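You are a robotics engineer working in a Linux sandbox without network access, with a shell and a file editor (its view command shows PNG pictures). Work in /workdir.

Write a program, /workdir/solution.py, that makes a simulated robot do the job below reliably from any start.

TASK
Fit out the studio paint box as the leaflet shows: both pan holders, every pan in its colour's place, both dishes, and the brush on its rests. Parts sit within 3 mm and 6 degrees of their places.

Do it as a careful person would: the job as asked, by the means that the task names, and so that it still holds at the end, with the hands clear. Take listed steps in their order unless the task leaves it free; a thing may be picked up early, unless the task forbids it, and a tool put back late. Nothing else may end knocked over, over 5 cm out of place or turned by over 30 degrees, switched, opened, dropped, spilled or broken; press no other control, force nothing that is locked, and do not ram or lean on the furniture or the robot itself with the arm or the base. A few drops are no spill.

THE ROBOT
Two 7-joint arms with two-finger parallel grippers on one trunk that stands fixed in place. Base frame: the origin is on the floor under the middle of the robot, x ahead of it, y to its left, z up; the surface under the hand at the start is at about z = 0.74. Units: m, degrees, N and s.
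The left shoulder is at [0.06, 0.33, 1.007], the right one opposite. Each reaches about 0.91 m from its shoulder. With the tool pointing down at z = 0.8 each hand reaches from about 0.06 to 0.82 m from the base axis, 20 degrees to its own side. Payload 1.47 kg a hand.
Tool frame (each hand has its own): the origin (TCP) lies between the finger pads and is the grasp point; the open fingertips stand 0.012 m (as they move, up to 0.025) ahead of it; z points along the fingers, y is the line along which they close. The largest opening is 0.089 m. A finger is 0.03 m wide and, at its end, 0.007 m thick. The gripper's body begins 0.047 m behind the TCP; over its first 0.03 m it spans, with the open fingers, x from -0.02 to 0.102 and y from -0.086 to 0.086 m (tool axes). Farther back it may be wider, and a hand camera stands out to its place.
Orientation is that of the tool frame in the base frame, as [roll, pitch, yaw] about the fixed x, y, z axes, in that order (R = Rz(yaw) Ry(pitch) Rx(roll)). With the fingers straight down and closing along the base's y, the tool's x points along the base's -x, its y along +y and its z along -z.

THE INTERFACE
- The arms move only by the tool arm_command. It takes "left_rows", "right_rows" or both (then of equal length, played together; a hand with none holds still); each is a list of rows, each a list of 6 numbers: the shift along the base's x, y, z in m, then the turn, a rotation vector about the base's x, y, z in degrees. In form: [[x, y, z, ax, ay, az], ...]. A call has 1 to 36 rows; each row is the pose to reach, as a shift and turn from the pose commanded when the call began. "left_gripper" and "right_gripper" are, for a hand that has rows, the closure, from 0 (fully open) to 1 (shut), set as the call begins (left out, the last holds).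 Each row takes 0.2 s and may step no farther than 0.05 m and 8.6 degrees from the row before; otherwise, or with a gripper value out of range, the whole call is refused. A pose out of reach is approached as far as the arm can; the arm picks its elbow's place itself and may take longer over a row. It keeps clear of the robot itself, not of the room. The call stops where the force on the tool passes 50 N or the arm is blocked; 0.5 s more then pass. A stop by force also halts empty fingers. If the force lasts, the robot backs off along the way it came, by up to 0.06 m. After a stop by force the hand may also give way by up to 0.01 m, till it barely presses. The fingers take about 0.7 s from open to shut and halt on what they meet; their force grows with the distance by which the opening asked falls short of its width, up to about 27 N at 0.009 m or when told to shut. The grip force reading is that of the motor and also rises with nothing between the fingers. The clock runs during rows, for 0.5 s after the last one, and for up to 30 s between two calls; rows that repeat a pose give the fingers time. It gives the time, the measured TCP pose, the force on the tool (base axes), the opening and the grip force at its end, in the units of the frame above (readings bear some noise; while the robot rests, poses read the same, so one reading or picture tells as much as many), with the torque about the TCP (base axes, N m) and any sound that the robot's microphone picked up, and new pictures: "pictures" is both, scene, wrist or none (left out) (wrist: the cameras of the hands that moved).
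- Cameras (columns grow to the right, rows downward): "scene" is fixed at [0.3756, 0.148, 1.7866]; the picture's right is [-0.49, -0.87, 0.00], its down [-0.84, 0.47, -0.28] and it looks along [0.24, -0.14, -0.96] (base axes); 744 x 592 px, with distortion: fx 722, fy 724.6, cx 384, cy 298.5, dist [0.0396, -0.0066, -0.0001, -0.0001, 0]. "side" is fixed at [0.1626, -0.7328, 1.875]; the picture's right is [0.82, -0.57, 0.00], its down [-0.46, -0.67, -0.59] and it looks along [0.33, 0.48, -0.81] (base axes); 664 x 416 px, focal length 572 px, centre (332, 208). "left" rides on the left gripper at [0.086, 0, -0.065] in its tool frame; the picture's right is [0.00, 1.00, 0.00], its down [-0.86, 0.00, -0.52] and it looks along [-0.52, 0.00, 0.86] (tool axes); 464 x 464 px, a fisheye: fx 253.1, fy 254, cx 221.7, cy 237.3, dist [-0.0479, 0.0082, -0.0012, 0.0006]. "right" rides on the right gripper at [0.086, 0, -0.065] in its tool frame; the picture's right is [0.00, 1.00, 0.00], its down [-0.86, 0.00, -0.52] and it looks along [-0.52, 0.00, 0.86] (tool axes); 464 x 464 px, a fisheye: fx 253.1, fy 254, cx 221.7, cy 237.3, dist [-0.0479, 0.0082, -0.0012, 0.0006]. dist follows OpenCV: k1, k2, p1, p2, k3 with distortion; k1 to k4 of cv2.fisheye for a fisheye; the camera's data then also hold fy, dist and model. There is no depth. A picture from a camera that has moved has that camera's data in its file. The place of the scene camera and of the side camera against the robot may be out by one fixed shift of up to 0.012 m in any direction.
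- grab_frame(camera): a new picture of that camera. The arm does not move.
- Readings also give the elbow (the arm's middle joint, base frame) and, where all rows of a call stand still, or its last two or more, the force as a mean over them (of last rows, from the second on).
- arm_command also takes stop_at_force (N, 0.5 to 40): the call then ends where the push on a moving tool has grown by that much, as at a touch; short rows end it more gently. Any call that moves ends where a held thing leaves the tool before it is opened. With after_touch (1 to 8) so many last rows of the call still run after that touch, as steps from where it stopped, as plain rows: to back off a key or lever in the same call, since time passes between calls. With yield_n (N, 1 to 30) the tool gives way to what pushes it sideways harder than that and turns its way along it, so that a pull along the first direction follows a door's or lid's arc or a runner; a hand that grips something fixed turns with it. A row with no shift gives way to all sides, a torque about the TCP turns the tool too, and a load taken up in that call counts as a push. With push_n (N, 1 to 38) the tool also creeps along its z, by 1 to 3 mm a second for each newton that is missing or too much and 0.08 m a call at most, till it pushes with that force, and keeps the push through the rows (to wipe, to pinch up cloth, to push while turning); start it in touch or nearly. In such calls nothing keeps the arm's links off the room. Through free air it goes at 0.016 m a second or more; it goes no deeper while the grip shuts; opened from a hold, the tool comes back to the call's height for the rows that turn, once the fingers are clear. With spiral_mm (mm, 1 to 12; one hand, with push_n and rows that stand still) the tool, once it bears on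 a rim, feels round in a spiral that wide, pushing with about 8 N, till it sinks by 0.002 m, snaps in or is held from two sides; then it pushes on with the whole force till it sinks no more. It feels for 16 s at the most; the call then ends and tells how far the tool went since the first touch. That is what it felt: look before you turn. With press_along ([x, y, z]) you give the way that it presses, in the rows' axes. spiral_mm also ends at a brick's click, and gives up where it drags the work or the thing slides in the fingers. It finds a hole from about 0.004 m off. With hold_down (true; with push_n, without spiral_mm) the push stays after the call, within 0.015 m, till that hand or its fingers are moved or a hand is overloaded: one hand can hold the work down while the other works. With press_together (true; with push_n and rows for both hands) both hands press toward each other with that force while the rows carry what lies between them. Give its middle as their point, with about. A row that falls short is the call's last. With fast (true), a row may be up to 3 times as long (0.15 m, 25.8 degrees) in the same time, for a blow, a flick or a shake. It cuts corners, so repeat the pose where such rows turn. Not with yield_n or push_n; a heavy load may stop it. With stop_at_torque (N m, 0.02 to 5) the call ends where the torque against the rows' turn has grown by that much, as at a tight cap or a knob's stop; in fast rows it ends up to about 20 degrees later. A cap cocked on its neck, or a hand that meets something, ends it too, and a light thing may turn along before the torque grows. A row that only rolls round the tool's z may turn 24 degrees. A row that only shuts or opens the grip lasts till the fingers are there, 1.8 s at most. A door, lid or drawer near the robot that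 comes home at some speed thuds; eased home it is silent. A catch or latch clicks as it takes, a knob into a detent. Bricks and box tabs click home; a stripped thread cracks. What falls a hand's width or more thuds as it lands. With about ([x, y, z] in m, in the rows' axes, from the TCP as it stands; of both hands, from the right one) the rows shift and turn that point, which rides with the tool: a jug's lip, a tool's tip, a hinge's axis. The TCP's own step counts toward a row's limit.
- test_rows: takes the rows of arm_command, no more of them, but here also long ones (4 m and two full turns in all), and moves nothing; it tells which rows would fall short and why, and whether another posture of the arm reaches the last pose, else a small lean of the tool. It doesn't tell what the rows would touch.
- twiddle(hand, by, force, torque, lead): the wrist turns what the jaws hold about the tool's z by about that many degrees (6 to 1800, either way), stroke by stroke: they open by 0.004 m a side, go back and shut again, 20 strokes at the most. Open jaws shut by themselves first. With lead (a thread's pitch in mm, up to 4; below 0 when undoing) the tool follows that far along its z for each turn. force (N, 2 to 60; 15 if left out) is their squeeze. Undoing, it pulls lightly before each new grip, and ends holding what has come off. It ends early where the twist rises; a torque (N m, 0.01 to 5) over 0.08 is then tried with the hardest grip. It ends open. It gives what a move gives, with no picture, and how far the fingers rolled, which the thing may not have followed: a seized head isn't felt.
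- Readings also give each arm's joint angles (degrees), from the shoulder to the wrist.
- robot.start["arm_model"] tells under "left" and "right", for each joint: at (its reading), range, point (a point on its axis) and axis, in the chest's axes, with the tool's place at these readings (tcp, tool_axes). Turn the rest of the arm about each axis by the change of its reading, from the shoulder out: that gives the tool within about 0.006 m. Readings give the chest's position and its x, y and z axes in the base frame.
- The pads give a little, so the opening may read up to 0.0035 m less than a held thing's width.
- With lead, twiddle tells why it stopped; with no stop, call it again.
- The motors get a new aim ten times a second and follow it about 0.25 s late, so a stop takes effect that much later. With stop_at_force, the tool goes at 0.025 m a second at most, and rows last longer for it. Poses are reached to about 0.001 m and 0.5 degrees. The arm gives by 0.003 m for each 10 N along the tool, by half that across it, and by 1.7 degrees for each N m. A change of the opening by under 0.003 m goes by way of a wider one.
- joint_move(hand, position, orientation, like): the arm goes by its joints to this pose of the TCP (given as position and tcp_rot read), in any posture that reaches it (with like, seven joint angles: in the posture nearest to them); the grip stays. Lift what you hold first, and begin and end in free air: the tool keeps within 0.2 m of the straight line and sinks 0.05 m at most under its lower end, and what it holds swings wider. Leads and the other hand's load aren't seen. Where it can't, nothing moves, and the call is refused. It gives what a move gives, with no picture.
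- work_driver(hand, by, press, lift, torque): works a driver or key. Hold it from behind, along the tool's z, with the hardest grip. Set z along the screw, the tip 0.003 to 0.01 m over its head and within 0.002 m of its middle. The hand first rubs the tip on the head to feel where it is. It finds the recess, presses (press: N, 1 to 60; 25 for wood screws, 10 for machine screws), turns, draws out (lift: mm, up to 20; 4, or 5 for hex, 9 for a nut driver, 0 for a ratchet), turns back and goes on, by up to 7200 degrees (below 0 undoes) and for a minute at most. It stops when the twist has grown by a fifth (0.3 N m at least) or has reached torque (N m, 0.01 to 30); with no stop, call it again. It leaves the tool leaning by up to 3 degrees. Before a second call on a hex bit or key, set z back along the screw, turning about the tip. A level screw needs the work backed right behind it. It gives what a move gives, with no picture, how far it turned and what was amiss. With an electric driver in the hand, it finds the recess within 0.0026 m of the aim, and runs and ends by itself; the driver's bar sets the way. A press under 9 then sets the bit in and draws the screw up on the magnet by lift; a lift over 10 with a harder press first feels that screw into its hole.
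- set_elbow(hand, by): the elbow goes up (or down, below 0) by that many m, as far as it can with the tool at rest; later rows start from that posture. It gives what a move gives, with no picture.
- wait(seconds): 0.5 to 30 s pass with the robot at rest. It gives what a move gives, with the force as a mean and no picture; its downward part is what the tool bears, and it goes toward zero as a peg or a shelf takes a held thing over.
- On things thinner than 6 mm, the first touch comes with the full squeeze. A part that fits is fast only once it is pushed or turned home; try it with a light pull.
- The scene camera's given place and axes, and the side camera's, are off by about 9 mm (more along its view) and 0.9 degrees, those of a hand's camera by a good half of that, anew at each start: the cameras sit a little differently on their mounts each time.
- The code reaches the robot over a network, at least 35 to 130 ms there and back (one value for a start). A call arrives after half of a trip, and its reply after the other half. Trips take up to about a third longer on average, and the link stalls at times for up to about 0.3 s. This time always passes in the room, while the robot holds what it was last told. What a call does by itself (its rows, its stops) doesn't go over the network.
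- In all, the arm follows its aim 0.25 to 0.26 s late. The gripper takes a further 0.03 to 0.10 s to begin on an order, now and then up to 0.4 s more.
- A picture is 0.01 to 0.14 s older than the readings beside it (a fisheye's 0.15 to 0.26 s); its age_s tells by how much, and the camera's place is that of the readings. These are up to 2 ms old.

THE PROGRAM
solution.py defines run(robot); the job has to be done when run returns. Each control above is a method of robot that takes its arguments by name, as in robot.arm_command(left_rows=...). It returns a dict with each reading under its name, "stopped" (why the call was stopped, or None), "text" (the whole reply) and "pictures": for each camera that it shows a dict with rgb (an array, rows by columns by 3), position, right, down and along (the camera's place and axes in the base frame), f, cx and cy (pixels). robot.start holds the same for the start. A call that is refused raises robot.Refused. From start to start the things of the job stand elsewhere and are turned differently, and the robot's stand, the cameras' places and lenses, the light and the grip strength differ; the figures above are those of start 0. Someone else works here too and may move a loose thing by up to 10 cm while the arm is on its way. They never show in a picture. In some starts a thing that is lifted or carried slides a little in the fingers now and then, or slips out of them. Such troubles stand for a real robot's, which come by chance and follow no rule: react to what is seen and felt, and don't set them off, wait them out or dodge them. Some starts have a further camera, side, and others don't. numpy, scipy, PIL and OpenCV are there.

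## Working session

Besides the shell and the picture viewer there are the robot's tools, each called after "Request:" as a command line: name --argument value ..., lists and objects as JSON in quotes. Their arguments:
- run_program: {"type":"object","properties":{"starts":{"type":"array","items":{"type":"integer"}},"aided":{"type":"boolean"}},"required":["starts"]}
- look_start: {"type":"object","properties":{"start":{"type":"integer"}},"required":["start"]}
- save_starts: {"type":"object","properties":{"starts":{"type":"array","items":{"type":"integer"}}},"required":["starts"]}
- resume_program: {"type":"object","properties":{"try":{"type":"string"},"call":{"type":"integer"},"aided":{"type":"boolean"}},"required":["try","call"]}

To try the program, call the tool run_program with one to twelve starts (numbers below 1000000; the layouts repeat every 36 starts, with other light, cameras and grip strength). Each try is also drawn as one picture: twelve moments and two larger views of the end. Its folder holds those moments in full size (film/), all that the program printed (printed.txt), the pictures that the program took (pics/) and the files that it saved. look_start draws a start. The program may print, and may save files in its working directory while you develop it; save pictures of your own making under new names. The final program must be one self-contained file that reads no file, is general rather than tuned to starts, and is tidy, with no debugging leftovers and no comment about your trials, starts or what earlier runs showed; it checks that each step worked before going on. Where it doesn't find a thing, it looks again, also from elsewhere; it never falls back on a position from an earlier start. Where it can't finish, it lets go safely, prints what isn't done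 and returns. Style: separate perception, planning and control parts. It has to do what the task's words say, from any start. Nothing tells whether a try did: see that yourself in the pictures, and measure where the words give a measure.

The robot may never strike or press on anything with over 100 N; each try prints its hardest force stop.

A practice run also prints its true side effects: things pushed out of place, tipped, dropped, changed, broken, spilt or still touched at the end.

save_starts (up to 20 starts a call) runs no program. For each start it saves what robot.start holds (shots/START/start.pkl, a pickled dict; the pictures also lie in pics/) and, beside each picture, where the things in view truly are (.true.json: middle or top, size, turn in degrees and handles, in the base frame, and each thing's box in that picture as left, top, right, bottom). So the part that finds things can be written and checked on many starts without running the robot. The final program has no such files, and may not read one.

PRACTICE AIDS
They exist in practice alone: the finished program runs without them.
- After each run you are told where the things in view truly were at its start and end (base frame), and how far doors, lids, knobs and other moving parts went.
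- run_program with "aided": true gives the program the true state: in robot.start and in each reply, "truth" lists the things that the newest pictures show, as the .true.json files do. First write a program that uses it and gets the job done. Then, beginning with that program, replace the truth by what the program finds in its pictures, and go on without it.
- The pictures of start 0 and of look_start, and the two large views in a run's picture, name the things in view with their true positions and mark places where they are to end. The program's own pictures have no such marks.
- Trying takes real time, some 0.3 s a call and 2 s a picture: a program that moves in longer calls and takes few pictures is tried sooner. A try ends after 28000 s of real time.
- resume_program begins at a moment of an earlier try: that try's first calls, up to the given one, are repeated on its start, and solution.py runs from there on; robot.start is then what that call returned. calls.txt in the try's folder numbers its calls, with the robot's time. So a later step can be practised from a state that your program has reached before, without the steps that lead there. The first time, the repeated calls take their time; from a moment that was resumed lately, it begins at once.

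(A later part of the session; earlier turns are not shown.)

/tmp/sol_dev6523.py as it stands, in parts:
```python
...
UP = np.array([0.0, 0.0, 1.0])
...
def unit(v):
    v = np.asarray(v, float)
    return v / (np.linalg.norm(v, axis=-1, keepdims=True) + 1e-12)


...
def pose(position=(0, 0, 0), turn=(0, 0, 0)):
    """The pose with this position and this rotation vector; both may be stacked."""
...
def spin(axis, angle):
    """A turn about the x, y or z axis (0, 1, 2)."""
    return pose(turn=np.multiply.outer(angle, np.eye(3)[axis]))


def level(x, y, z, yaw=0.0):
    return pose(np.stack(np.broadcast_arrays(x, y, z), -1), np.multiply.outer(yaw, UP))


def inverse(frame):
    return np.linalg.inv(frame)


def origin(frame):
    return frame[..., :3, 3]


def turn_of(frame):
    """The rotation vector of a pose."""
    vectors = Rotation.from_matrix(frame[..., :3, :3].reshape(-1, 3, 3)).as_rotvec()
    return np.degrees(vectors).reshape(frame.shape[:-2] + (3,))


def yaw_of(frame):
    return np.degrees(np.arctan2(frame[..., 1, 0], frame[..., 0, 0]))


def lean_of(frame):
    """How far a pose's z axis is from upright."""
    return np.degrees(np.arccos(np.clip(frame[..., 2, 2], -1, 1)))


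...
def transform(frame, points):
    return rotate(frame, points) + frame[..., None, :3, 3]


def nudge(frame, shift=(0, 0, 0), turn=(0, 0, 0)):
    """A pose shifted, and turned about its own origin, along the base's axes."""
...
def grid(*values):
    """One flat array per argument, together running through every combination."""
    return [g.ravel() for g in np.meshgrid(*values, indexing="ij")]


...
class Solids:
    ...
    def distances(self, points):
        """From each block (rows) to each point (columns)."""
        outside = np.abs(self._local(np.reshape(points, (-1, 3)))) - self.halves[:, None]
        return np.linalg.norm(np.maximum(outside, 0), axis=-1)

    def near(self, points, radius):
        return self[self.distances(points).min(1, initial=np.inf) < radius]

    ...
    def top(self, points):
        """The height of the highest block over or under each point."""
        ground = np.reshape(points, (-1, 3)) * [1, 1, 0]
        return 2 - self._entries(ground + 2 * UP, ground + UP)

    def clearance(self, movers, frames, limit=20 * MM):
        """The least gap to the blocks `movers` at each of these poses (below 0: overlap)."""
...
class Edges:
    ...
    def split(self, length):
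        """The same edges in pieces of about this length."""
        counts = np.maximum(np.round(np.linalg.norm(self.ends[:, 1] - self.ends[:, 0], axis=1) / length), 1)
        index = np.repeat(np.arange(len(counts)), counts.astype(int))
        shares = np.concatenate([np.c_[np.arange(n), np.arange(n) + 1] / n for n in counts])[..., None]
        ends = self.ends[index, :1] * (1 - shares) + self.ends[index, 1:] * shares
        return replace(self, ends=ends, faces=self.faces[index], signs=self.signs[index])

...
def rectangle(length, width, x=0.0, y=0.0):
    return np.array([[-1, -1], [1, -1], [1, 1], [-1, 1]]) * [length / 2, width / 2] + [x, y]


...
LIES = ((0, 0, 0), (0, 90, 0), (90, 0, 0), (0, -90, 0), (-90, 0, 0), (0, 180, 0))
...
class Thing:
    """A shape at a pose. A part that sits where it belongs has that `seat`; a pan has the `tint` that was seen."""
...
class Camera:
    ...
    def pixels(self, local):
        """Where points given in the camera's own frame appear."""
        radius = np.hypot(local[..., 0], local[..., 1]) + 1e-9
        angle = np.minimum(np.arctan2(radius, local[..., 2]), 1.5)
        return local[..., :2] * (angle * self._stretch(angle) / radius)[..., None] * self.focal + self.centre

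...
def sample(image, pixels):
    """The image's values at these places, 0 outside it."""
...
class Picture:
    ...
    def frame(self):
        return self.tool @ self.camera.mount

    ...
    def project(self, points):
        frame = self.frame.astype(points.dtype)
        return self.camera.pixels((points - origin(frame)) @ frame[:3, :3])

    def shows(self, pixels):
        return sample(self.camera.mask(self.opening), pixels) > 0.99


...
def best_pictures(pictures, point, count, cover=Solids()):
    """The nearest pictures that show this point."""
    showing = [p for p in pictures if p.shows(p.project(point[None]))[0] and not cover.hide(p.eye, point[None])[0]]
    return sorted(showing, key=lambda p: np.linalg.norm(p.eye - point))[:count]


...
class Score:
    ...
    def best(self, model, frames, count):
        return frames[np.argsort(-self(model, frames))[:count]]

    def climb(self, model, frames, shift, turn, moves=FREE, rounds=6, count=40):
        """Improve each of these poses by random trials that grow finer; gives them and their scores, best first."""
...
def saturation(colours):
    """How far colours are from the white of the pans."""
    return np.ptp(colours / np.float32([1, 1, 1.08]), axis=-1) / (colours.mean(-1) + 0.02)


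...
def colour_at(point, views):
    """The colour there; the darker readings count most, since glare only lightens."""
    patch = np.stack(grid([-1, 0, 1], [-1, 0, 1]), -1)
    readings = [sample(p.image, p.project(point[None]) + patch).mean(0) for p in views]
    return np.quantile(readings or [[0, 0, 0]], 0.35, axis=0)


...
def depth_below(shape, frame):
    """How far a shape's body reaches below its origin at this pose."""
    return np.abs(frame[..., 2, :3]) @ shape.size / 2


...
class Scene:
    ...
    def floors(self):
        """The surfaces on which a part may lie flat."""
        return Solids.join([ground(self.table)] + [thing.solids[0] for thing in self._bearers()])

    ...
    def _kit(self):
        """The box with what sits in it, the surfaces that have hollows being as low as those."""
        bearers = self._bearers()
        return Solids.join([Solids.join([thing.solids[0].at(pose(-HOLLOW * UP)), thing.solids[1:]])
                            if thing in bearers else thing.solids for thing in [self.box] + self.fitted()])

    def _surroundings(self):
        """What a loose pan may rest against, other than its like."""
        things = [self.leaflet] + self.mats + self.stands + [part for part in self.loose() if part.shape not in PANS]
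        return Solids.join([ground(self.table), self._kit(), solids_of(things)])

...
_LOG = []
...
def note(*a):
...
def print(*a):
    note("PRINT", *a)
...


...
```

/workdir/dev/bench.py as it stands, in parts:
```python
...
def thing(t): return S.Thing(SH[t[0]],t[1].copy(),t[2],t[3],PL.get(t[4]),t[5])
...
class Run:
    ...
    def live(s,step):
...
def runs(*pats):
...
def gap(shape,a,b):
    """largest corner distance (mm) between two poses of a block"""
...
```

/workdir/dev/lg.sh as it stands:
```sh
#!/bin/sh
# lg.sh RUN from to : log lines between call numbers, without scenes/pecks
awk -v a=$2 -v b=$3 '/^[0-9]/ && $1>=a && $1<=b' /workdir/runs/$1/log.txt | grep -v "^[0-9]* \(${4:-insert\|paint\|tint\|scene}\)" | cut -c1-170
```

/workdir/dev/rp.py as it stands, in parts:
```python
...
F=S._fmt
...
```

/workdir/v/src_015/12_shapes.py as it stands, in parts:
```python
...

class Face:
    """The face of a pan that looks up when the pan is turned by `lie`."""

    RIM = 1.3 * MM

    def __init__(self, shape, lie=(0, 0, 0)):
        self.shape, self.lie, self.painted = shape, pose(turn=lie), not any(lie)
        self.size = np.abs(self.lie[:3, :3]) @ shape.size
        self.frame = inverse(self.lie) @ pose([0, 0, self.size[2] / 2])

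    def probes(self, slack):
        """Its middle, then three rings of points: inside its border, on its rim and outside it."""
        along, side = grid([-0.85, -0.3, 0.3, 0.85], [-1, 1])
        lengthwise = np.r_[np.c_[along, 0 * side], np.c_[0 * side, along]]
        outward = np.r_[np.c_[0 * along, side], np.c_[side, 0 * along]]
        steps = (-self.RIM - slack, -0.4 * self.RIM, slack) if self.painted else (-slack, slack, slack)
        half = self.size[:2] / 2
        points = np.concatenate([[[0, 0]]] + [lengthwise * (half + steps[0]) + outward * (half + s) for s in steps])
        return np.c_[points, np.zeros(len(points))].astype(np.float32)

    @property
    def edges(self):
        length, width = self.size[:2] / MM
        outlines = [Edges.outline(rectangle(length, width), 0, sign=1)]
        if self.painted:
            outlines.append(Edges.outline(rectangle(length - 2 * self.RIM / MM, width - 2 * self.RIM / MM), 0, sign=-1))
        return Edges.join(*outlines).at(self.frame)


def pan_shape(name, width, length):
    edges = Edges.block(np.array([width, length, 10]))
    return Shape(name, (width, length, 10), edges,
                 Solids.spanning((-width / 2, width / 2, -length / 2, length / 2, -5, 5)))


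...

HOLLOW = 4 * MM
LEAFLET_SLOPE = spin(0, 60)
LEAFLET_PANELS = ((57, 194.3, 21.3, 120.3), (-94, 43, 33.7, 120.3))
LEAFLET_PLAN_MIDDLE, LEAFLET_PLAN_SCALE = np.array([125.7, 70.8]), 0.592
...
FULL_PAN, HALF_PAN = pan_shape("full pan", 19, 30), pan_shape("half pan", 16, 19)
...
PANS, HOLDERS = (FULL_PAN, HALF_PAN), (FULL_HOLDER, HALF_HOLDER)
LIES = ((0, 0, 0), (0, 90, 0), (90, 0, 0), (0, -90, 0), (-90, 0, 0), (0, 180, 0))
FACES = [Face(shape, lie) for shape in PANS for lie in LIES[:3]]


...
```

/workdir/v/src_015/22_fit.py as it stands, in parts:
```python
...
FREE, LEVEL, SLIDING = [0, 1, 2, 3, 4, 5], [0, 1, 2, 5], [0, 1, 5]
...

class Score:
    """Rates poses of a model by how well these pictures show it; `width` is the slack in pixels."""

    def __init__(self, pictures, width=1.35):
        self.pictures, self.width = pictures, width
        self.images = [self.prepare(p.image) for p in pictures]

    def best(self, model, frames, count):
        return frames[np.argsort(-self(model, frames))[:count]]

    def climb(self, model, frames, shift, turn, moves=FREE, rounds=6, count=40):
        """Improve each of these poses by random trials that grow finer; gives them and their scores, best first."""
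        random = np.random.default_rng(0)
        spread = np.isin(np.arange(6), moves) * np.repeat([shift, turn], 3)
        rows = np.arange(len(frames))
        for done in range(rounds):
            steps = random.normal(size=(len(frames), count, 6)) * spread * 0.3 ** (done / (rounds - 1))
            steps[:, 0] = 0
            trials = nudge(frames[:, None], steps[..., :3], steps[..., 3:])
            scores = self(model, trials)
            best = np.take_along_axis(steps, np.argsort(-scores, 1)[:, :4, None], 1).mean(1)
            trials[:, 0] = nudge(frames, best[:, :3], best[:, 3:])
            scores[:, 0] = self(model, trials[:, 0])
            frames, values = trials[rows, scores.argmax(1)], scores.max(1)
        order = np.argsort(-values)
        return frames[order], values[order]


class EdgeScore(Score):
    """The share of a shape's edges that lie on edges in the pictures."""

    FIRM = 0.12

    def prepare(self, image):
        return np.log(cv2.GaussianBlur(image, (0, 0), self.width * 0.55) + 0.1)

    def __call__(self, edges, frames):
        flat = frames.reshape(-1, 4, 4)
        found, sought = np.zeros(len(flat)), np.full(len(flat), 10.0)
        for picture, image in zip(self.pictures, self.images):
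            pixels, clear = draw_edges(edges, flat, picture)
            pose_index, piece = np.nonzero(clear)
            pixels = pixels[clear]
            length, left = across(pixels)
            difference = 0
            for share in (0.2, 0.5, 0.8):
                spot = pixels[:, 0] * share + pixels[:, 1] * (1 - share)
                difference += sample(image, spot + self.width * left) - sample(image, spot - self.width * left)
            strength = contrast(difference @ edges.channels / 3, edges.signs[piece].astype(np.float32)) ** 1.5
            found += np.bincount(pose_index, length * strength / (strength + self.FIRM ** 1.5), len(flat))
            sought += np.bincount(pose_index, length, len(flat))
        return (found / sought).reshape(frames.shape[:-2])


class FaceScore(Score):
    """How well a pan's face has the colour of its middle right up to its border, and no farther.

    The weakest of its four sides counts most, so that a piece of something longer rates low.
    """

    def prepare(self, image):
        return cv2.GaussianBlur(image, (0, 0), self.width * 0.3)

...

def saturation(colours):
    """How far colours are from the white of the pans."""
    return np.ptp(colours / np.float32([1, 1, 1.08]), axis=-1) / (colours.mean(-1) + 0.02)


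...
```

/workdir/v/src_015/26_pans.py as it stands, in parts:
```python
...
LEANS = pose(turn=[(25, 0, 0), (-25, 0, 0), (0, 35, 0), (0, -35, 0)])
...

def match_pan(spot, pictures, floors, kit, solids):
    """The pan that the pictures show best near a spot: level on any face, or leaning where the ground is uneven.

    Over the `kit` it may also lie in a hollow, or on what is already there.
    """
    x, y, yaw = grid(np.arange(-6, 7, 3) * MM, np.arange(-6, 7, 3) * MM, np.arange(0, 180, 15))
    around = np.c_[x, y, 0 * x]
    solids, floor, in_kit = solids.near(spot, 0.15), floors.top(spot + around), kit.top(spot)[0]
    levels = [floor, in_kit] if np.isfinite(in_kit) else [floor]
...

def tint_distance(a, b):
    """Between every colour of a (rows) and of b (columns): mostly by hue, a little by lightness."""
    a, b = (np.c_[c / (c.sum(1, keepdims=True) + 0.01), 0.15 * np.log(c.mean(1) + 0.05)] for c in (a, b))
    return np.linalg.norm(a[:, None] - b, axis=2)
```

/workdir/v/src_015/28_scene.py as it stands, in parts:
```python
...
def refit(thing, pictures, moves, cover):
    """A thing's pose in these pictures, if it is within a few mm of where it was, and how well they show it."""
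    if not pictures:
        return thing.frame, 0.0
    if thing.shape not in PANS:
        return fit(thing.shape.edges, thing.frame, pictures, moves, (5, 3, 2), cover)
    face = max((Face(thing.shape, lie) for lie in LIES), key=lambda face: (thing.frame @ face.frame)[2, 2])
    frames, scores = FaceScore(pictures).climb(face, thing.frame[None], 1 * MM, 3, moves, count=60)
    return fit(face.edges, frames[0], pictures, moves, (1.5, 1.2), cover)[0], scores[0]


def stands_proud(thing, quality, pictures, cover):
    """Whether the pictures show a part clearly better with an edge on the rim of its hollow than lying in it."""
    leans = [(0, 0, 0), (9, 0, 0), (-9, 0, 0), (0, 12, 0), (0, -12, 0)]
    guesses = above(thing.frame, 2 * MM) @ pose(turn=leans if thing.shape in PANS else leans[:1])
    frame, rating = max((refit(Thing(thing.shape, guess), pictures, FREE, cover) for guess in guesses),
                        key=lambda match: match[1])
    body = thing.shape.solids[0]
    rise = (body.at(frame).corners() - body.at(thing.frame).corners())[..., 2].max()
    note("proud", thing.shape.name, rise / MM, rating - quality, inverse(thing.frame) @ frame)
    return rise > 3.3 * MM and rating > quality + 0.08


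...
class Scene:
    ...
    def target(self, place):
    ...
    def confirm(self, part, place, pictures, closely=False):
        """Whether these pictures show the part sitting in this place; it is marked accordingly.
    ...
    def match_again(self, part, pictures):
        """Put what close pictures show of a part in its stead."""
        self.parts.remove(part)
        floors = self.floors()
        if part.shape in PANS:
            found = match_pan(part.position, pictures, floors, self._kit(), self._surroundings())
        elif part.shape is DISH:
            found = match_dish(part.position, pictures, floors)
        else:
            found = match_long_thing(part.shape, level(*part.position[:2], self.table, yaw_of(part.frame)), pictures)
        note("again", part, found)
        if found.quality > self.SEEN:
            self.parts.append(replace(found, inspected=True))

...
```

View /workdir/v/a.png

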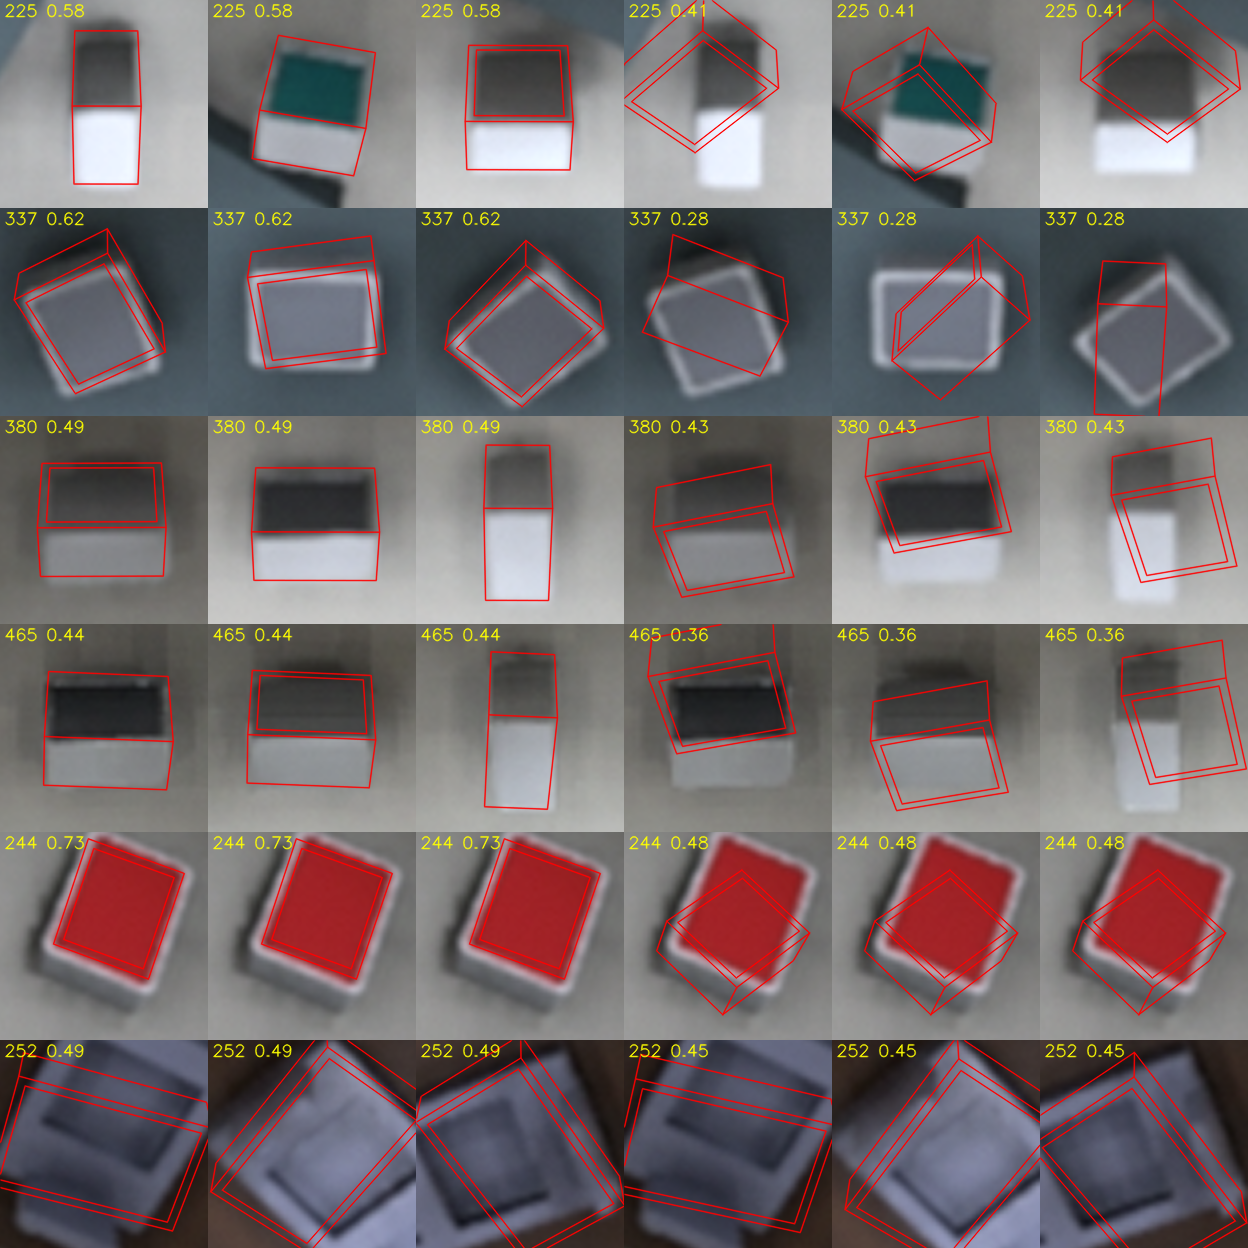

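```bash
cd /workdir/dev && cat > x2.py <<'E'
from bench import *
import functools
MM=1e-3
O=dict(k=0.02,floor=0.1,weak=0.35,gain=1.0,steep=0.5,around=3.0,sat=1.0,inner=1.0,pre=0.6,lean=0.06,rough=1.5,fine=0.4)
for a in os.environ.get('O','').split():
    k,v=a.split('='); O[k]=float(v)
@functools.cache
def outlines(shape):
    """corners of the three faces toward +x,+y,+z and of the paint: (4,4,3)"""
    half=shape.size/2; square=S.rectangle(2,2); out=[]
    for a,inset in ((0,0),(1,0),(2,0),(2,1.3*MM)):
        c=np.full((4,3),half[a]); bc=[(a+1)%3,(a+2)%3]; c[:,bc]=square*(half[bc]-inset); out.append(c)
    return np.float32(out)
SHARES=np.float32([0.17,0.39,0.61,0.83])[:,None]
AX=np.eye(3,dtype=bool)[[0,1,2,2]]
class PanScore(S.Score):
    R=56
    def __init__(self,pictures,point,slack):
        self.pictures=pictures; self.corners=[np.round(p.project(point[None])[0]).astype(np.float32)-self.R for p in pictures]; self.fields=[];self.images=[]
        for p,c in zip(pictures,self.corners):
            im=cv2.getRectSubPix(p.image,(2*self.R+1,)*2,tuple(map(float,c+self.R))) if False else S.sample(p.image,c+np.stack(np.meshgrid(*[np.arange(2*self.R+1)]*2),-1))
            L=np.log(cv2.GaussianBlur(im,(0,0),O['pre'])+O['floor'])
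            gx,gy=cv2.Scharr(L,-1,1,0)/32,cv2.Scharr(L,-1,0,1)/32
            J=np.stack([(gx*gx-gy*gy).mean(2),(2*gx*gy).mean(2),(gx*gx+gy*gy).mean(2)],-1)
            E=J[...,2:]; norm=cv2.GaussianBlur(E,(0,0),O['around'])[...,None]+O['k']**2
            J=J/(norm*O['sat']+E*0.5)
            px=np.linalg.norm(p.eye-point)/p.camera.focal[0]
            sig=max(slack*MM/px,0.3)
            self.fields.append(cv2.GaussianBlur(J,(0,0),sig)*float(np.hypot(1,sig/1.3))); self.images.append(im)
    def __call__(self,shape,frames,detail=False):
        flat=frames.reshape(-1,4,4).astype(np.float32); half=np.float32(shape.size/2); n=len(flat)
        total,weight=np.zeros((n,3,4)),np.zeros((n,3,4))
        for picture,corner,field,image in zip(self.pictures,self.corners,self.fields,self.images):
            eye=((picture.eye.astype(np.float32)-S.origin(flat))[:,None]@flat[:,:3,:3])[:,0]
            facing=(np.abs(eye)-half)/np.linalg.norm(eye,axis=1,keepdims=True)
            pts=outlines(shape)*np.where(AX,np.sign(eye)[:,None],np.float32(1))[:,:,None]
            a=picture.project(S.transform(flat,pts.reshape(n,-1,3))).reshape(n,4,4,2); span=np.roll(a,-1,2)-a
            shown=picture.shows(a[:,:3]+span[:,:3]/2); a=a-corner
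            J=S.sample(field,a[...,None,:]+span[...,None,:]*SHARES).mean(3)
            x,y=span[...,0],span[...,1]
            r=((y*y-x*x)*J[...,0]-2*x*y*J[...,1])/(x*x+y*y+1e-6)
            r=np.concatenate([r[:,:2],np.maximum(r[:,2:3],r[:,3:])+0.3*np.minimum(r[:,2:3],r[:,3:])],1)
            middle=a[:,:3].mean(2,keepdims=True)
            inside=S.sample(field,np.concatenate([middle,0.55*middle+0.45*a[:,:3]],2))[...,2].mean(2,keepdims=True)
            r=r-O['inner']*inside*np.clip(2*facing-0.8,0,1)[...,None]
            c=S.sample(image,middle[:,:2,0])
            r[:,:2]=np.minimum(r[:,:2],r[:,:2]*np.clip(1.8-5*S.saturation(c),0,1)[...,None])
            share=np.clip(2*facing-0.5,0,1)[...,None]*shown*np.where(np.abs(flat[:,2,:3])>0.6,1,O['steep'])[...,None]
            total+=share*r; weight+=share
        main=weight.sum(2).argmax(1); rows=np.arange(n)
        sides=total[rows,main]/(weight[rows,main]+0.2)
        if detail: return total/(weight+1e-9),weight
        return O['gain']*((1-O['weak'])*total.sum((1,2))/(weight.sum((1,2))+0.8)+O['weak']*sides.min(1)).reshape(frames.shape[:-2])
def match(spot,pictures,floors,kit,solids,guess=None,every=False):
    x,y,yaw=S.grid(np.arange(-6,7,3)*MM,np.arange(-6,7,3)*MM,np.arange(0,180,15))
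    around=np.c_[x,y,0*x]
    solids,floor,in_kit=solids.near(spot,0.15),floors.top(spot+around),kit.top(spot)[0]
    levels=[floor,in_kit] if np.isfinite(in_kit) else [floor]
    tops=np.array([bed.top(spot+3*around[::12]) for bed in (floors,solids)])
    lowest,uneven=tops.min(1).mean(),np.ptp(tops)>2*MM
    point=np.r_[spot[:2],floor.max()+10*MM]
    views=S.best_pictures(pictures,point,5,solids)
    rough,fine=PanScore(views[:3],point,O['rough']),PanScore(views,point,O['fine'])
    found=[S.Thing(S.HALF_PAN,S.pose(spot),0.0)]
    def search(shape,frames,moves,rounds,doubt):
        frames=frames[solids.near(spot,40*MM).distances(S.origin(frames)).min(0,initial=1)>4*MM]
        if len(frames):
            frames,scores=rough.climb(shape,rough.best(shape,frames,4),1.4*MM,6,moves,rounds,6*rounds)
            frames,scores=fine.climb(shape,frames[:2],0.7*MM,3,moves,rounds,8*rounds)
            sunk=max(-solids.clearance(shape.solids,frames[0])-2.5*MM,0)
            found.append(S.Thing(shape,frames[0],scores[0]-doubt-0.15*sunk/MM)); found[-1].raw=scores[0]
    for shape in S.PANS:
        for lie in S.pose(turn=S.LIES[:3]):
            for z in levels: search(shape,S.level(spot[0]+x,spot[1]+y,z+S.depth_below(shape,lie),yaw)@lie,S.SLIDING,3,0)
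        if uneven: search(shape,np.concatenate([S.level(spot[0]+x,spot[1]+y,lowest+S.depth_below(shape,lean),yaw)@lean for lean in S.LEANS]),S.FREE,5,O['lean'])
    found.sort(key=lambda p:-p.quality)
    return (found,views) if every else found[0]
if __name__=='__main__':
    for R in runs(*sys.argv[1:]):
        for st in R.steps:
            if st['kind']!='match_again': continue
            sc,(part,pics)=R.live(st)
            if part.shape not in S.PANS: continue
            sc.parts.remove(part); t=time.time()
            f,views=match(part.position,pics,sc.floors(),sc._kit(),sc._surroundings(),every=True); t=time.time()-t
            g=next((g for g in f[1:] if g.shape is not f[0].shape or gap(g.shape,g.frame,f[0].frame)>4),f[-1])
            print(R.start,st['call'],F(part)[1:5],'l%.0f'%S.lean_of(part.frame),'->',F(f[0]),'| 2nd',g.shape.name[:4],'l%.0f %.2f'%(S.lean_of(g.frame),g.quality),'%.1fs'%t,flush=True)
E
cat /workdir/v/snap.log | grep start; python3 x2.py 015_start0 015_start4 015_start22 015_start14
```

```text
015_start0 119 561 562
015_start4 111 555 556
015_start8 101 380 381
015_start9 104 404 405
0 107 full l15 -> <full pan 400.3,-2.3,744.0 y85 l0 q1.02> | 2nd half l0 0.42 0.3s
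0 169 full l0 -> <full pan 622.5,-127.6,762.0 y87 l0 q0.97> | 2nd full l0 0.84 0.5s
0 196 half l15 -> <half pan 400.0,-0.3,744.0 y87 l0 q0.89> | 2nd full l0 0.19 0.1s
0 225 half l90 -> <half pan 557.5,-216.0,748.5 y118 l90 q0.61> | 2nd half l0 0.26 0.3s
0 253 half l90 -> <half pan 557.5,-216.5,748.5 y119 l90 q0.68> | 2nd half l0 0.25 0.3s
0 267 half l30 -> <half pan 403.8,0.4,744.0 y88 l0 q1.06> | 2nd full l0 0.29 0.1s
0 287 half l180 -> <half pan 636.9,-317.8,753.0 y109 l0 q0.76> | 2nd full l0 0.31 0.2s
0 312 half l180 -> <half pan 637.0,-317.7,753.0 y110 l0 q0.80> | 2nd full l0 0.34 0.2s
0 337 half l180 -> <half pan 636.9,-318.0,753.0 y111 l0 q0.78> | 2nd full l0 0.29 0.2s
0 348 half l120 -> <half pan 399.3,-6.5,747.0 y87 l90 q0.66> | 2nd half l90 0.20 0.1s
0 351 half l90 -> <half pan 573.5,-441.0,748.5 y-13 l90 q0.76> | 2nd half l0 0.26 0.3s
0 380 half l90 -> <half pan 399.2,-6.3,747.0 y86 l90 q0.55> | 2nd half l0 0.15 0.2s
0 406 half l90 -> <half pan 399.1,-6.7,747.0 y88 l90 q0.63> | 2nd half l0 0.15 0.2s
0 465 half l90 -> <half pan 399.1,-6.5,747.0 y85 l90 q0.52> | 2nd half l0 0.17 0.2s
4 162 full l15 -> <full pan 400.4,89.1,743.7 y2 l0 q1.00> | 2nd half l0 0.46 0.2s
4 173 half l0 -> <full pan 389.5,-133.7,761.7 y11 l0 q0.06> | 2nd full l90 0.02 0.4s
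4 242 full l180 -> <half pan 672.0,-142.1,743.7 y0 l0 q0.00> | 2nd full l0 -0.03 0.3s
4 244 half l0 -> <half pan 995.4,201.1,750.9 y43 l38 q0.75> | 2nd half l0 0.43 0.1s
4 248 full l0 -> <full pan 553.4,-132.2,771.7 y2 l0 q0.42> | 2nd half l0 0.17 0.3s
4 252 full l0 -> <half pan 549.9,-80.1,761.7 y-2 l0 q0.15> | 2nd half l0 0.00 0.4s
4 256 full l0 -> <full pan 526.6,-133.0,771.7 y2 l0 q0.49> | 2nd half l0 0.20 0.2s
4 314 half l180 -> <half pan 668.9,-350.8,752.7 y12 l0 q0.91> | 2nd full l0 0.41 0.1s
4 316 half l0 -> <half pan 995.6,201.7,751.1 y43 l37 q0.74> | 2nd half l0 0.42 0.1s
4 320 full l0 -> <full pan 553.2,-132.1,771.7 y2 l0 q0.39> | 2nd half l0 0.19 0.2s
4 324 full l0 -> <full pan 526.4,-133.0,771.7 y3 l0 q0.48> | 2nd half l0 0.24 0.2s
4 391 half l90 -> <half pan 743.2,-184.0,746.7 y92 l90 q0.70> | 2nd half l21 0.36 0.2s
4 402 half l30 -> <half pan 396.6,89.7,743.7 y2 l0 q1.00> | 2nd full l0 0.29 0.1s
4 423 full l0 -> <full pan 460.1,-81.6,761.7 y-5 l0 q0.18> | 2nd half l0 0.16 0.4s
4 465 half l0 -> <half pan 401.3,89.9,743.7 y3 l0 q1.02> | 2nd full l0 0.28 0.2s
4 486 half l180 -> <half pan 669.0,-350.5,752.7 y13 l0 q0.93> | 2nd full l0 0.39 0.2s
```

```bash
cd /workdir && cat dev/ed.py && python3 - <<'E'
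import sys; sys.path.insert(0,'/workdir/dev')
import re
def cut(path,a,b,new):
    s=open(path).read(); i=s.index(a); j=s.index(b,i); open(path,'w').write(s[:i]+new+s[j:])
def sub(path,a,b):
    s=open(path).read(); assert s.count(a)==1,(a,s.count(a)); open(path,'w').write(s.replace(a,b))
cut('src/12_shapes.py','class Face:','def pan_shape','''@functools.cache
def pan_outlines(shape):
    """The corners of a pan's faces toward +x, +y and +z, and of the paint in the last."""
    half, outlines = shape.size / 2, []
    for axis, inset in ((0, 0), (1, 0), (2, 0), (2, PAN_RIM)):
        others = [(axis + 1) % 3, (axis + 2) % 3]
        outlines.append(np.full((4, 3), half[axis], np.float32))
        outlines[-1][:, others] = rectangle(*2 * (half[others] - inset))
    return np.array(outlines)


''')
sub('src/12_shapes.py','HOLLOW = 4 * MM\n','HOLLOW = 4 * MM\nPAN_RIM = 1.3 * MM\n')
sub('src/12_shapes.py','FACES = [Face(shape, lie) for shape in PANS for lie in LIES[:3]]\n','')
cut('src/22_fit.py','class Score:','    def best(','''class Score:
    """Rates poses of a model by how well pictures show it."""

''')
cut('src/22_fit.py','class EdgeScore','    def __call__(self, edges','''class EdgeScore(Score):
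    """The share of a shape's edges that lie on edges in the pictures; `width` is the slack in pixels."""

    FIRM = 0.12

    def __init__(self, pictures, width=1.35):
        self.pictures, self.width = pictures, width
        self.images = [np.log(cv2.GaussianBlur(p.image, (0, 0), width * 0.55) + 0.1) for p in pictures]

''')
cut('src/22_fit.py','class FaceScore','def saturation','''def edge_field(image):
    """How much each pixel stands out from its surroundings as an edge: by doubled direction (two channels), and in all."""
    light = np.log(cv2.GaussianBlur(image, (0, 0), 0.6) + 0.1)
    x, y = cv2.Scharr(light, -1, 1, 0) / 32, cv2.Scharr(light, -1, 0, 1) / 32
    tensor = np.stack([x * x - y * y, 2 * x * y, x * x + y * y], -1).mean(2)
    energy = tensor[..., 2]
    return tensor / (cv2.GaussianBlur(energy, (0, 0), 3) + energy / 2 + 0.02 ** 2)[..., None]


class PanScore(Score):
    """How well sharp edges run along the borders of the faces of a pan near this point, with none inside them.

    The weakest side of the face that shows best counts most, so that a piece of something longer rates low.
    """

    WINDOW = np.stack(np.meshgrid(np.arange(113), np.arange(113)), -1)
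    SHARES = np.float32([[0.17], [0.39], [0.61], [0.83]])

    def __init__(self, pictures, point, slack=0.4 * MM):
        self.views = []
        for picture in pictures:
            corner = np.round(picture.project(point[None])[0] - len(self.WINDOW) // 2).astype(np.float32)
            image = sample(picture.image, corner + self.WINDOW)
            blur = max(slack * picture.camera.focal[0] / np.linalg.norm(picture.eye - point), 0.3)
            edges = cv2.GaussianBlur(edge_field(image), (0, 0), blur) * float(np.hypot(1, blur / 1.3))
            self.views.append((picture, corner, image, edges))

    def _sides(self, shape, frames, picture, corner, image, edges):
        """For each pose, each of the three faces toward the eye and each of its sides: a rating and its weight."""
        eye = ((picture.eye.astype(np.float32) - origin(frames))[:, None] @ frames[:, :3, :3])[:, 0]
        facing = ((np.abs(eye) - shape.size / 2) / np.linalg.norm(eye, axis=1, keepdims=True))[..., None]
        mirror = np.where(np.eye(3, dtype=bool)[[0, 1, 2, 2]], np.sign(eye)[:, None], 1)[:, :, None]
        points = transform(frames, (pan_outlines(shape) * mirror).reshape(-1, 16, 3))
        starts = picture.project(points).reshape(-1, 4, 4, 2)
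        spans = np.roll(starts, -1, 2) - starts
        shown, starts = picture.shows((starts + spans / 2)[:, :3]), starts - corner
        found = sample(edges, starts[..., None, :] + spans[..., None, :] * self.SHARES).mean(3)
        x, y = spans[..., 0], spans[..., 1]
        rating = ((y * y - x * x) * found[..., 0] - 2 * x * y * found[..., 1]) / (x * x + y * y + 1e-6)
        rating[:, 2] = rating[:, 2:].max(1) + 0.3 * rating[:, 2:].min(1)
        middles = starts[:, :3].mean(2, keepdims=True)
        inside = sample(edges, np.concatenate([middles, 0.55 * middles + 0.45 * starts[:, :3]], 2))[..., 2:].mean(2)
        rating = rating[:, :3] - inside * np.clip(2 * facing - 0.8, 0, 1)
        white = np.clip(1.8 - 5 * saturation(sample(image, middles[:, :2])), 0, 1)
        rating[:, :2] = np.minimum(rating[:, :2], rating[:, :2] * white)
        steep = np.abs(frames[:, 2, :3, None]) < 0.6
        return rating, np.clip(2 * facing - 0.5, 0, 1) * shown / (1 + steep)

    def __call__(self, shape, frames):
        flat = frames.reshape(-1, 4, 4).astype(np.float32)
        total, weight = np.zeros((2, len(flat), 3, 4))
        for view in self.views:
            rating, share = self._sides(shape, flat, *view)
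            total, weight = total + share * rating, weight + share
        weakest = (total / (weight + 0.2)).min(2)[np.arange(len(flat)), weight.sum(2).argmax(1)]
        return (0.65 * total.sum((1, 2)) / (weight.sum((1, 2)) + 0.8) + 0.35 * weakest).reshape(frames.shape[:-2])


''')
cut('src/26_pans.py','def match_pan','def tint_distance','''def match_pan(spot, pictures, floors, kit, solids, guess=None):
    """The pan that the pictures show best near a spot: level on any face, or leaning where the ground is uneven.

    Over the `kit` it may also lie in a hollow, or on what is already there.
    """
    x, y, yaw = grid(np.arange(-6, 7, 3) * MM, np.arange(-6, 7, 3) * MM, np.arange(0, 180, 15))
    around = np.c_[x, y, 0 * x]
    solids, floor, in_kit = solids.near(spot, 0.15), floors.top(spot + around), kit.top(spot)[0]
    levels = [floor, in_kit] if np.isfinite(in_kit) else [floor]
    tops = np.array([bed.top(spot + 3 * around[::12]) for bed in (floors, solids)])
    lowest, uneven = tops.min(1).mean(), np.ptp(tops) > 2 * MM
    middle = np.r_[spot[:2], floor.max() + 10 * MM]
    views = best_pictures(pictures, middle, 5, solids)
    rough, fine = PanScore(views[:3], middle, 1.5 * MM), PanScore(views, middle)
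    found = [Thing(HALF_PAN, pose(spot), 0.0)]

    def search(shape, frames, moves, rounds, doubt):
        frames = frames[solids.near(spot, 40 * MM).distances(origin(frames)).min(0, initial=1) > 4 * MM]
        if len(frames):
            frames, _ = rough.climb(shape, rough.best(shape, frames, 4), 1.4 * MM, 6, moves, rounds, 6 * rounds)
            frames, scores = fine.climb(shape, frames[:2], 0.7 * MM, 3, moves, rounds, 8 * rounds)
            sunk = max(-solids.clearance(shape.solids, frames[0]) - 2.5 * MM, 0)
            found.append(Thing(shape, frames[0], scores[0] - doubt - 0.15 * sunk / MM))

    for shape in PANS:
        for lie, z in itertools.product(pose(turn=LIES[:3]), levels):
            search(shape, level(spot[0] + x, spot[1] + y, z + depth_below(shape, lie), yaw) @ lie, SLIDING, 3, 0)
        if uneven:
            search(shape, np.concatenate([level(spot[0] + x, spot[1] + y, lowest + depth_below(shape, lean), yaw) @ lean
                                          for lean in LEANS]), FREE, 5, 0.08)
    if guess and uneven:
        search(guess.shape, guess.frame[None], FREE, 6, 0.08)
    return read_paint(max(found, key=lambda pan: pan.quality), pictures, solids)


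def read_paint(pan, pictures, solids):
    """Tell a pan's painted face from its white base, by colour or by a lighter rim; the pan is turned over to suit."""
    along, side = grid([-0.5, 0, 0.5], [-1, 1])
    border = np.r_[np.c_[along, side], np.c_[side, along]]
    rings = np.array([np.c_[border * (pan.shape.size[:2] / 2 - inset), np.full(len(border), pan.shape.size[2] / 2)]
                      for inset in np.array([4, 2, 1.3, 0.65, 0]) * MM])

    def look(frame):
        normal, points = frame[:3, 2], transform(frame, rings)
        spot = points[0].mean(0) + 3 * MM * (UP - normal * normal[2])
        views = best_pictures([p for p in pictures if unit(p.eye - spot) @ normal > 0.3], spot, 5, solids)
        if not views:
            return 0.08, frame, None
        tint = colour_at(spot, views)
        light = np.array([sample(p.image, p.project(points)).mean(2) for p in views]) + 0.02
        lighter = np.median(np.quantile(light[:, 1:].max(1) / light[:, 0], 0.35, axis=1))
        note("paint", saturation(tint), lighter)
        return saturation(tint) + max(lighter - 1, 0), frame, tint

    _, pan.frame, pan.tint = max(look(pan.frame), look(pan.frame @ spin(1, 180)), key=lambda side: side[0])
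    return pan


''')
cut('src/28_scene.py','    face = max((Face','def stands_proud','''    score = PanScore(pictures, thing.position)
    frames, _ = PanScore(pictures, thing.position, 1 * MM).climb(thing.shape, thing.frame[None], 1 * MM, 3, moves, 3, 60)
    frames, scores = score.climb(thing.shape, frames, 0.5 * MM, 2, moves, 4, 60)
    return frames[0], scores[0]


''')
sub('src/28_scene.py','self._kit(), self._surroundings())\n        elif','self._kit(), self._surroundings(), part)\n        elif')
E
cat v/snap.log | grep start
cat > dev/t32.py <<'E'
# track / confirm benchmark
from bench import *
tr=[];cf=[];neg=[]
for R in runs(*sys.argv[1:]):
    for st in R.steps:
        if st['kind']=='track':
            sc,a=R.live(st); th=a[0]
            if th.shape not in S.PANS: continue
            old=thing(st['after']['parts'][st['args'][0][1]]).frame; f0=th.frame.copy()
            fr,q=S.refit(th,[a[1]],S.SLIDING,None); d=S.inverse(f0)@fr; e=S.inverse(old)@fr
            tr.append((q,np.linalg.norm(S.origin(d))*1e3,np.linalg.norm(S.turn_of(d)),np.linalg.norm(S.origin(e))*1e3))
            if q<0.55 or not st['result'] or tr[-1][1]>2 or tr[-1][2]>5: print('track',R.start,st['call'],st['result'],F(th),'q%.2f'%q,F(d))
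            for sh in ((6,0),(0,7),(-9,5),(12,12),(30,0),(0,-30)):
                t2=S.Thing(th.shape,S.nudge(fr,np.r_[sh,0]*1e-3)); f2,q2=S.refit(t2,[a[1]],S.SLIDING,None)
                if gap(th.shape,f2,fr)>2.5 and q>0.5: neg.append(q2)
        if st['kind']=='confirm':
            sc,a=R.live(st); part,place=a[:2]
            if part.shape not in S.PANS: continue
            S._LOG.clear(); r=sc.confirm(*a,**st['kw']); 
            tg=sc.target(place); fr,q=S.refit(S.Thing(part.shape,tg),a[2],S.SLIDING,None); d=S.inverse(tg)@fr
            if r: cf.append((q,*S.origin(d)[:2]*1e3,S.yaw_of(d)))
            if not r or not st['result'] or q<.55: print('confirm',R.start,st['call'],st['result'],[l for l in S._LOG if 'tint' not in l])
np.set_printoptions(precision=2,suppress=True)
print(len(tr),np.quantile(tr,[0,.05,.5,.95,1],axis=0).T); print('neg',len(neg),np.quantile(neg,[.5,.9,.97,1])); print(len(cf),np.quantile(cf,[0,.05,.5,.95,1],axis=0).T)
E
cd dev; python3 t32.py
```

```text
def sub(p,a,b):
    p='/workdir/src/'+p; s=open(p).read(); assert s.count(a)==1,(p,a,s.count(a)); open(p,'w').write(s.replace(a,b))
def between(p,a,b,new):
    p='/workdir/src/'+p; s=open(p).read(); assert s.count(a)==1,(p,a,s.count(a)); i=s.index(a); j=s.index(b,i+1) if b else len(s); open(p,'w').write(s[:i]+new+s[j:])
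015_start0 119 561 562
015_start4 111 555 556
015_start8 101 380 381
015_start9 104 404 405
015_start16 120 545 546
015_start14 111 505 506
confirm 0 165 False ['0 confirm full pan 7 False 1 [-3.3 -0.6 0.0|0.0 0.0 -0.5] 0.94']
confirm 0 169 False ['0 confirm full pan 7 False 3 [-3.0 -0.5 0.0|0.0 0.0 -0.0] 0.97']
track 0 226 False <half pan 557.2,-216.5,748.5 y-63 l90 q0.48> q0.46 [-0.5 0.0 -0.0|-0.0 0.8 -0.0]
track 0 288 False <half pan 637.4,-318.2,753.0 y-72 l180 q0.47> q0.81 [-1.0 0.1 0.0|-0.0 0.0 -0.9]
track 0 313 False <half pan 638.7,-317.1,753.0 y-119 l180 q0.44> q0.08 [1.0 2.0 0.0|0.0 0.0 17.3]
track 0 382 False <half pan 399.3,-11.9,744.0 y-83 l180 q0.34> q0.30 [-2.5 1.3 0.0|0.0 0.0 8.2]
confirm 14 286 True ['0 confirm half pan 6 True 1 [0.1 -0.6 0.0|0.0 0.0 2.6] 0.46']
track 14 298 False <half pan 817.7,-318.6,744.4 y-175 l180 q0.50> q0.40 [2.3 -0.3 0.0|0.0 0.0 3.2]
track 14 323 False <half pan 818.1,-318.2,744.4 y180 l180 q0.46> q0.48 [2.8 -0.5 0.0|0.0 0.0 0.9]
track 14 348 False <half pan 818.2,-318.2,744.4 y178 l180 q0.46> q0.38 [2.7 -0.6 0.0|0.0 -0.0 0.2]
track 14 374 True <half pan 814.3,-318.3,747.4 y1 l90 q0.52> q0.24 [-0.0 -0.0 -1.2|0.3 0.0 -0.0]
track 14 439 True <half pan 403.2,0.2,747.4 y12 l90 q0.45> q0.45 [-0.0 -0.9 -1.1|-0.6 0.0 0.0]
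track 4 112 False <full pan 922.8,227.7,743.7 y50 l0 q0.74> q-0.04 [-3.2 2.9 0.0|0.0 0.0 -3.9]
track 4 392 True <half pan 743.0,-184.1,746.7 y90 l90 q0.51> q0.70 [-0.0 -0.5 -3.2|-0.7 0.0 0.0]
track 4 425 False <full pan 466.3,-81.7,761.7 y131 l0 q0.32> q-0.12 [1.3 1.7 0.0|0.0 0.0 4.0]
track 4 455 True <half pan 790.9,-235.0,752.7 y31 l0 q0.68> q0.83 [-1.4 1.7 0.0|0.0 0.0 0.4]
track 8 151 True <full pan 616.1,494.2,748.3 y101 l90 q0.64> q0.73 [-0.0 -0.7 -2.1|-1.6 0.0 0.0]
track 8 171 True <half pan 794.5,-170.6,743.8 y16 l0 q0.74> q0.46 [0.5 -0.0 0.0|0.0 0.0 -0.3]
track 8 200 True <half pan 401.5,-306.2,743.8 y116 l0 q0.71> q0.92 [0.0 -0.4 0.0|0.0 0.0 15.5]
track 8 247 True <half pan 453.7,-110.2,743.8 y13 l0 q0.56> q0.82 [-1.0 -0.2 0.0|0.0 0.0 7.2]
track 9 116 True <full pan 836.3,225.2,744.7 y120 l0 q0.85> q0.47 [-1.9 -0.5 0.0|0.0 0.0 0.4]
track 9 140 False <full pan 521.1,128.5,752.8 y89 l38 q0.47> q0.79 [-1.3 0.5 0.2|-0.6 -2.7 3.6]
129 [[-0.12  0.42  0.88  0.97  1.02]
 [ 0.05  0.28  0.67  2.24  4.3 ]
 [ 0.    0.16  0.81  4.32 17.26]
 [ 0.02  0.05  0.21  2.    4.3 ]]
neg 591 [-0.01  0.13  0.27  0.59]
88 [[ 0.46  0.65  0.85  0.93  0.96]
 [-1.   -0.82 -0.06  0.54  1.03]
 [-0.92 -0.46 -0.04  0.49  1.1 ]
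 [-1.88 -1.18  0.03  1.8   2.59]]
```

```bash
cd /workdir && sh dev/lg.sh 015_start0 156 178 zzz; sh dev/lg.sh 015_start22 152 172 zzz | head -20; grep -h "track .* holder\|track box" runs/015_*/log.txt | python3 -c "
import sys,re,numpy as np
v=[]
for l in sys.stdin:
    m=re.match(r'(\d+) track (.*) \[(.*)\|(.*)\] (.*)',l); d=np.array(m[3].split(),float); v.append(np.hypot(*d[:2]))
    if v[-1]>1.8: print(l.strip())
print(len(v),np.quantile(v,[.5,.9,.99]))"
```

```text
157 track full pan holder [0.2 -0.3 0.0|0.0 0.0 -0.0] 0.73
157 tint full pan 6 [0.62 0.62 0.6  0.42 0.22 0.11 0.41]
157 confirm full pan 6 True 1 [-0.2 0.1 0.0|0.0 0.0 0.2] 0.43
157 carry left <full pan 532.5,304.8,744.0 y120 l0 q0.69> -> full pan 7 w30/44 lean12 cost0.71 tip[-3.   0.   1.5]
158 track full pan [-0.8 0.3 0.0|0.0 0.0 0.9] 0.66
160 held [0.4 0.0 0.1|0.0 -0.2 0.0] 30.10
161 track full pan holder [0.1 0.7 0.0|0.0 0.0 -0.1] 0.79
163 insert [0.9 0.3 -0.7|0.1 -0.0 0.0]
165 track full pan holder [0.1 -4.0 0.0|0.0 0.0 0.1] 0.79
165 confirm full pan 7 False 1 [-3.1 -0.5 0.0|0.0 0.0 0.2] 0.49
169 confirm full pan 7 False 3 [-2.8 -0.5 0.0|0.0 0.0 0.3] 0.61
169 again <full pan 622.4,-127.3,762.9 y87 l0 q0.50> <full pan 622.6,-127.5,762.0 y88 l0 q0.62>
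169 carry right <full pan 622.6,-127.5,762.0 y88 l0 q0.62> -> full pan 7 w30/44 lean0 cost0.14 tip[ 6. -0.  0.]
170 track full pan [-0.3 -1.0 0.0|0.0 0.0 0.3] 0.56
172 held [0.1 0.0 0.0|0.0 -0.2 -0.0] 30.20
173 track full pan holder [-0.0 2.8 0.0|0.0 0.0 -0.1] 0.80
175 insert [0.3 0.3 -0.1|-0.1 0.0 -0.1]
177 track full pan holder [-0.0 0.4 0.0|0.0 0.0 0.0] 0.74
177 tint full pan 7 [0.37 0.48 0.54 0.42 0.38 0.41 0.03]
177 confirm full pan 7 True 1 [0.1 0.2 0.0|0.0 0.0 0.1] 0.50
177 carry right <half pan 737.4,-411.0,753.0 y90 l0 q0.88> -> half pan 1 w19/33 lean0 cost0.13 tip[3. 0. 0.]
178 track half pan [-0.2 0.9 0.0|0.0 0.0 1.5] 0.73
152 track full pan holder [0.6 0.6 0.0|0.0 0.0 -0.3] 0.82
152 tint full pan 6 [0.58 0.58 0.57 0.37 0.17 0.05 0.38]
152 confirm full pan 6 True 1 [-0.4 0.2 0.0|0.0 0.0 0.5] 0.54
152 carry left <full pan 823.9,317.8,744.3 y9 l0 q0.79> -> full pan 7 w30/44 lean18 cost1.19 tip[-6.   0.   1.5]
153 track full pan [-0.5 0.4 0.0|0.0 0.0 -0.2] 0.60
155 held [-0.0 -0.0 0.2|-0.0 -0.2 -0.0] 30.10
156 track full pan holder [0.6 -0.3 0.0|0.0 0.0 -0.0] 0.80
158 insert [0.5 -0.5 -1.9|0.2 -0.1 0.1]
159 scrub [-0.2 1.5 -0.9|0.2 -0.2 0.1]
161 track full pan holder [2.5 0.0 0.0|0.0 0.0 0.1] 0.78
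161 confirm full pan 7 False 1 [-3.4 -0.2 0.0|0.0 0.0 -0.0] 0.55
164 confirm full pan 7 False 3 [-3.1 -0.7 0.0|0.0 0.0 0.3] 0.70
164 again <full pan 565.3,65.2,763.1 y-5 l0 q0.50> <full pan 565.5,66.1,762.3 y177 l0 q0.68>
164 carry left <full pan 565.5,66.1,762.3 y177 l0 q0.68> -> full pan 7 w30/44 lean0 cost0.14 tip[-6.  0.  0.]
165 track full pan [-0.6 0.4 0.0|0.0 0.0 0.1] 0.62
167 held [0.6 0.0 -0.5|0.0 -0.2 0.0] 30.00
168 track full pan holder [-3.3 0.1 0.0|0.0 0.0 0.0] 0.72
170 insert [-0.1 0.1 -0.4|0.1 0.1 -0.1]
172 track full pan holder [0.6 0.0 0.0|0.0 0.0 0.0] 0.74
172 tint full pan 7 [0.35 0.45 0.52 0.39 0.34 0.38 0.04]
165 track full pan holder [0.1 -4.0 0.0|0.0 0.0 0.1] 0.79
173 track full pan holder [-0.0 2.8 0.0|0.0 0.0 -0.1] 0.80
146 track full pan holder [0.3 1.8 0.0|0.0 0.0 0.2] 0.92
161 track full pan holder [2.5 0.0 0.0|0.0 0.0 0.1] 0.78
168 track full pan holder [-3.3 0.1 0.0|0.0 0.0 0.0] 0.72
156 track full pan holder [-1.0 -2.0 0.0|0.0 0.0 0.2] 0.89
324 [0.42426407 1.         2.43929563]
```

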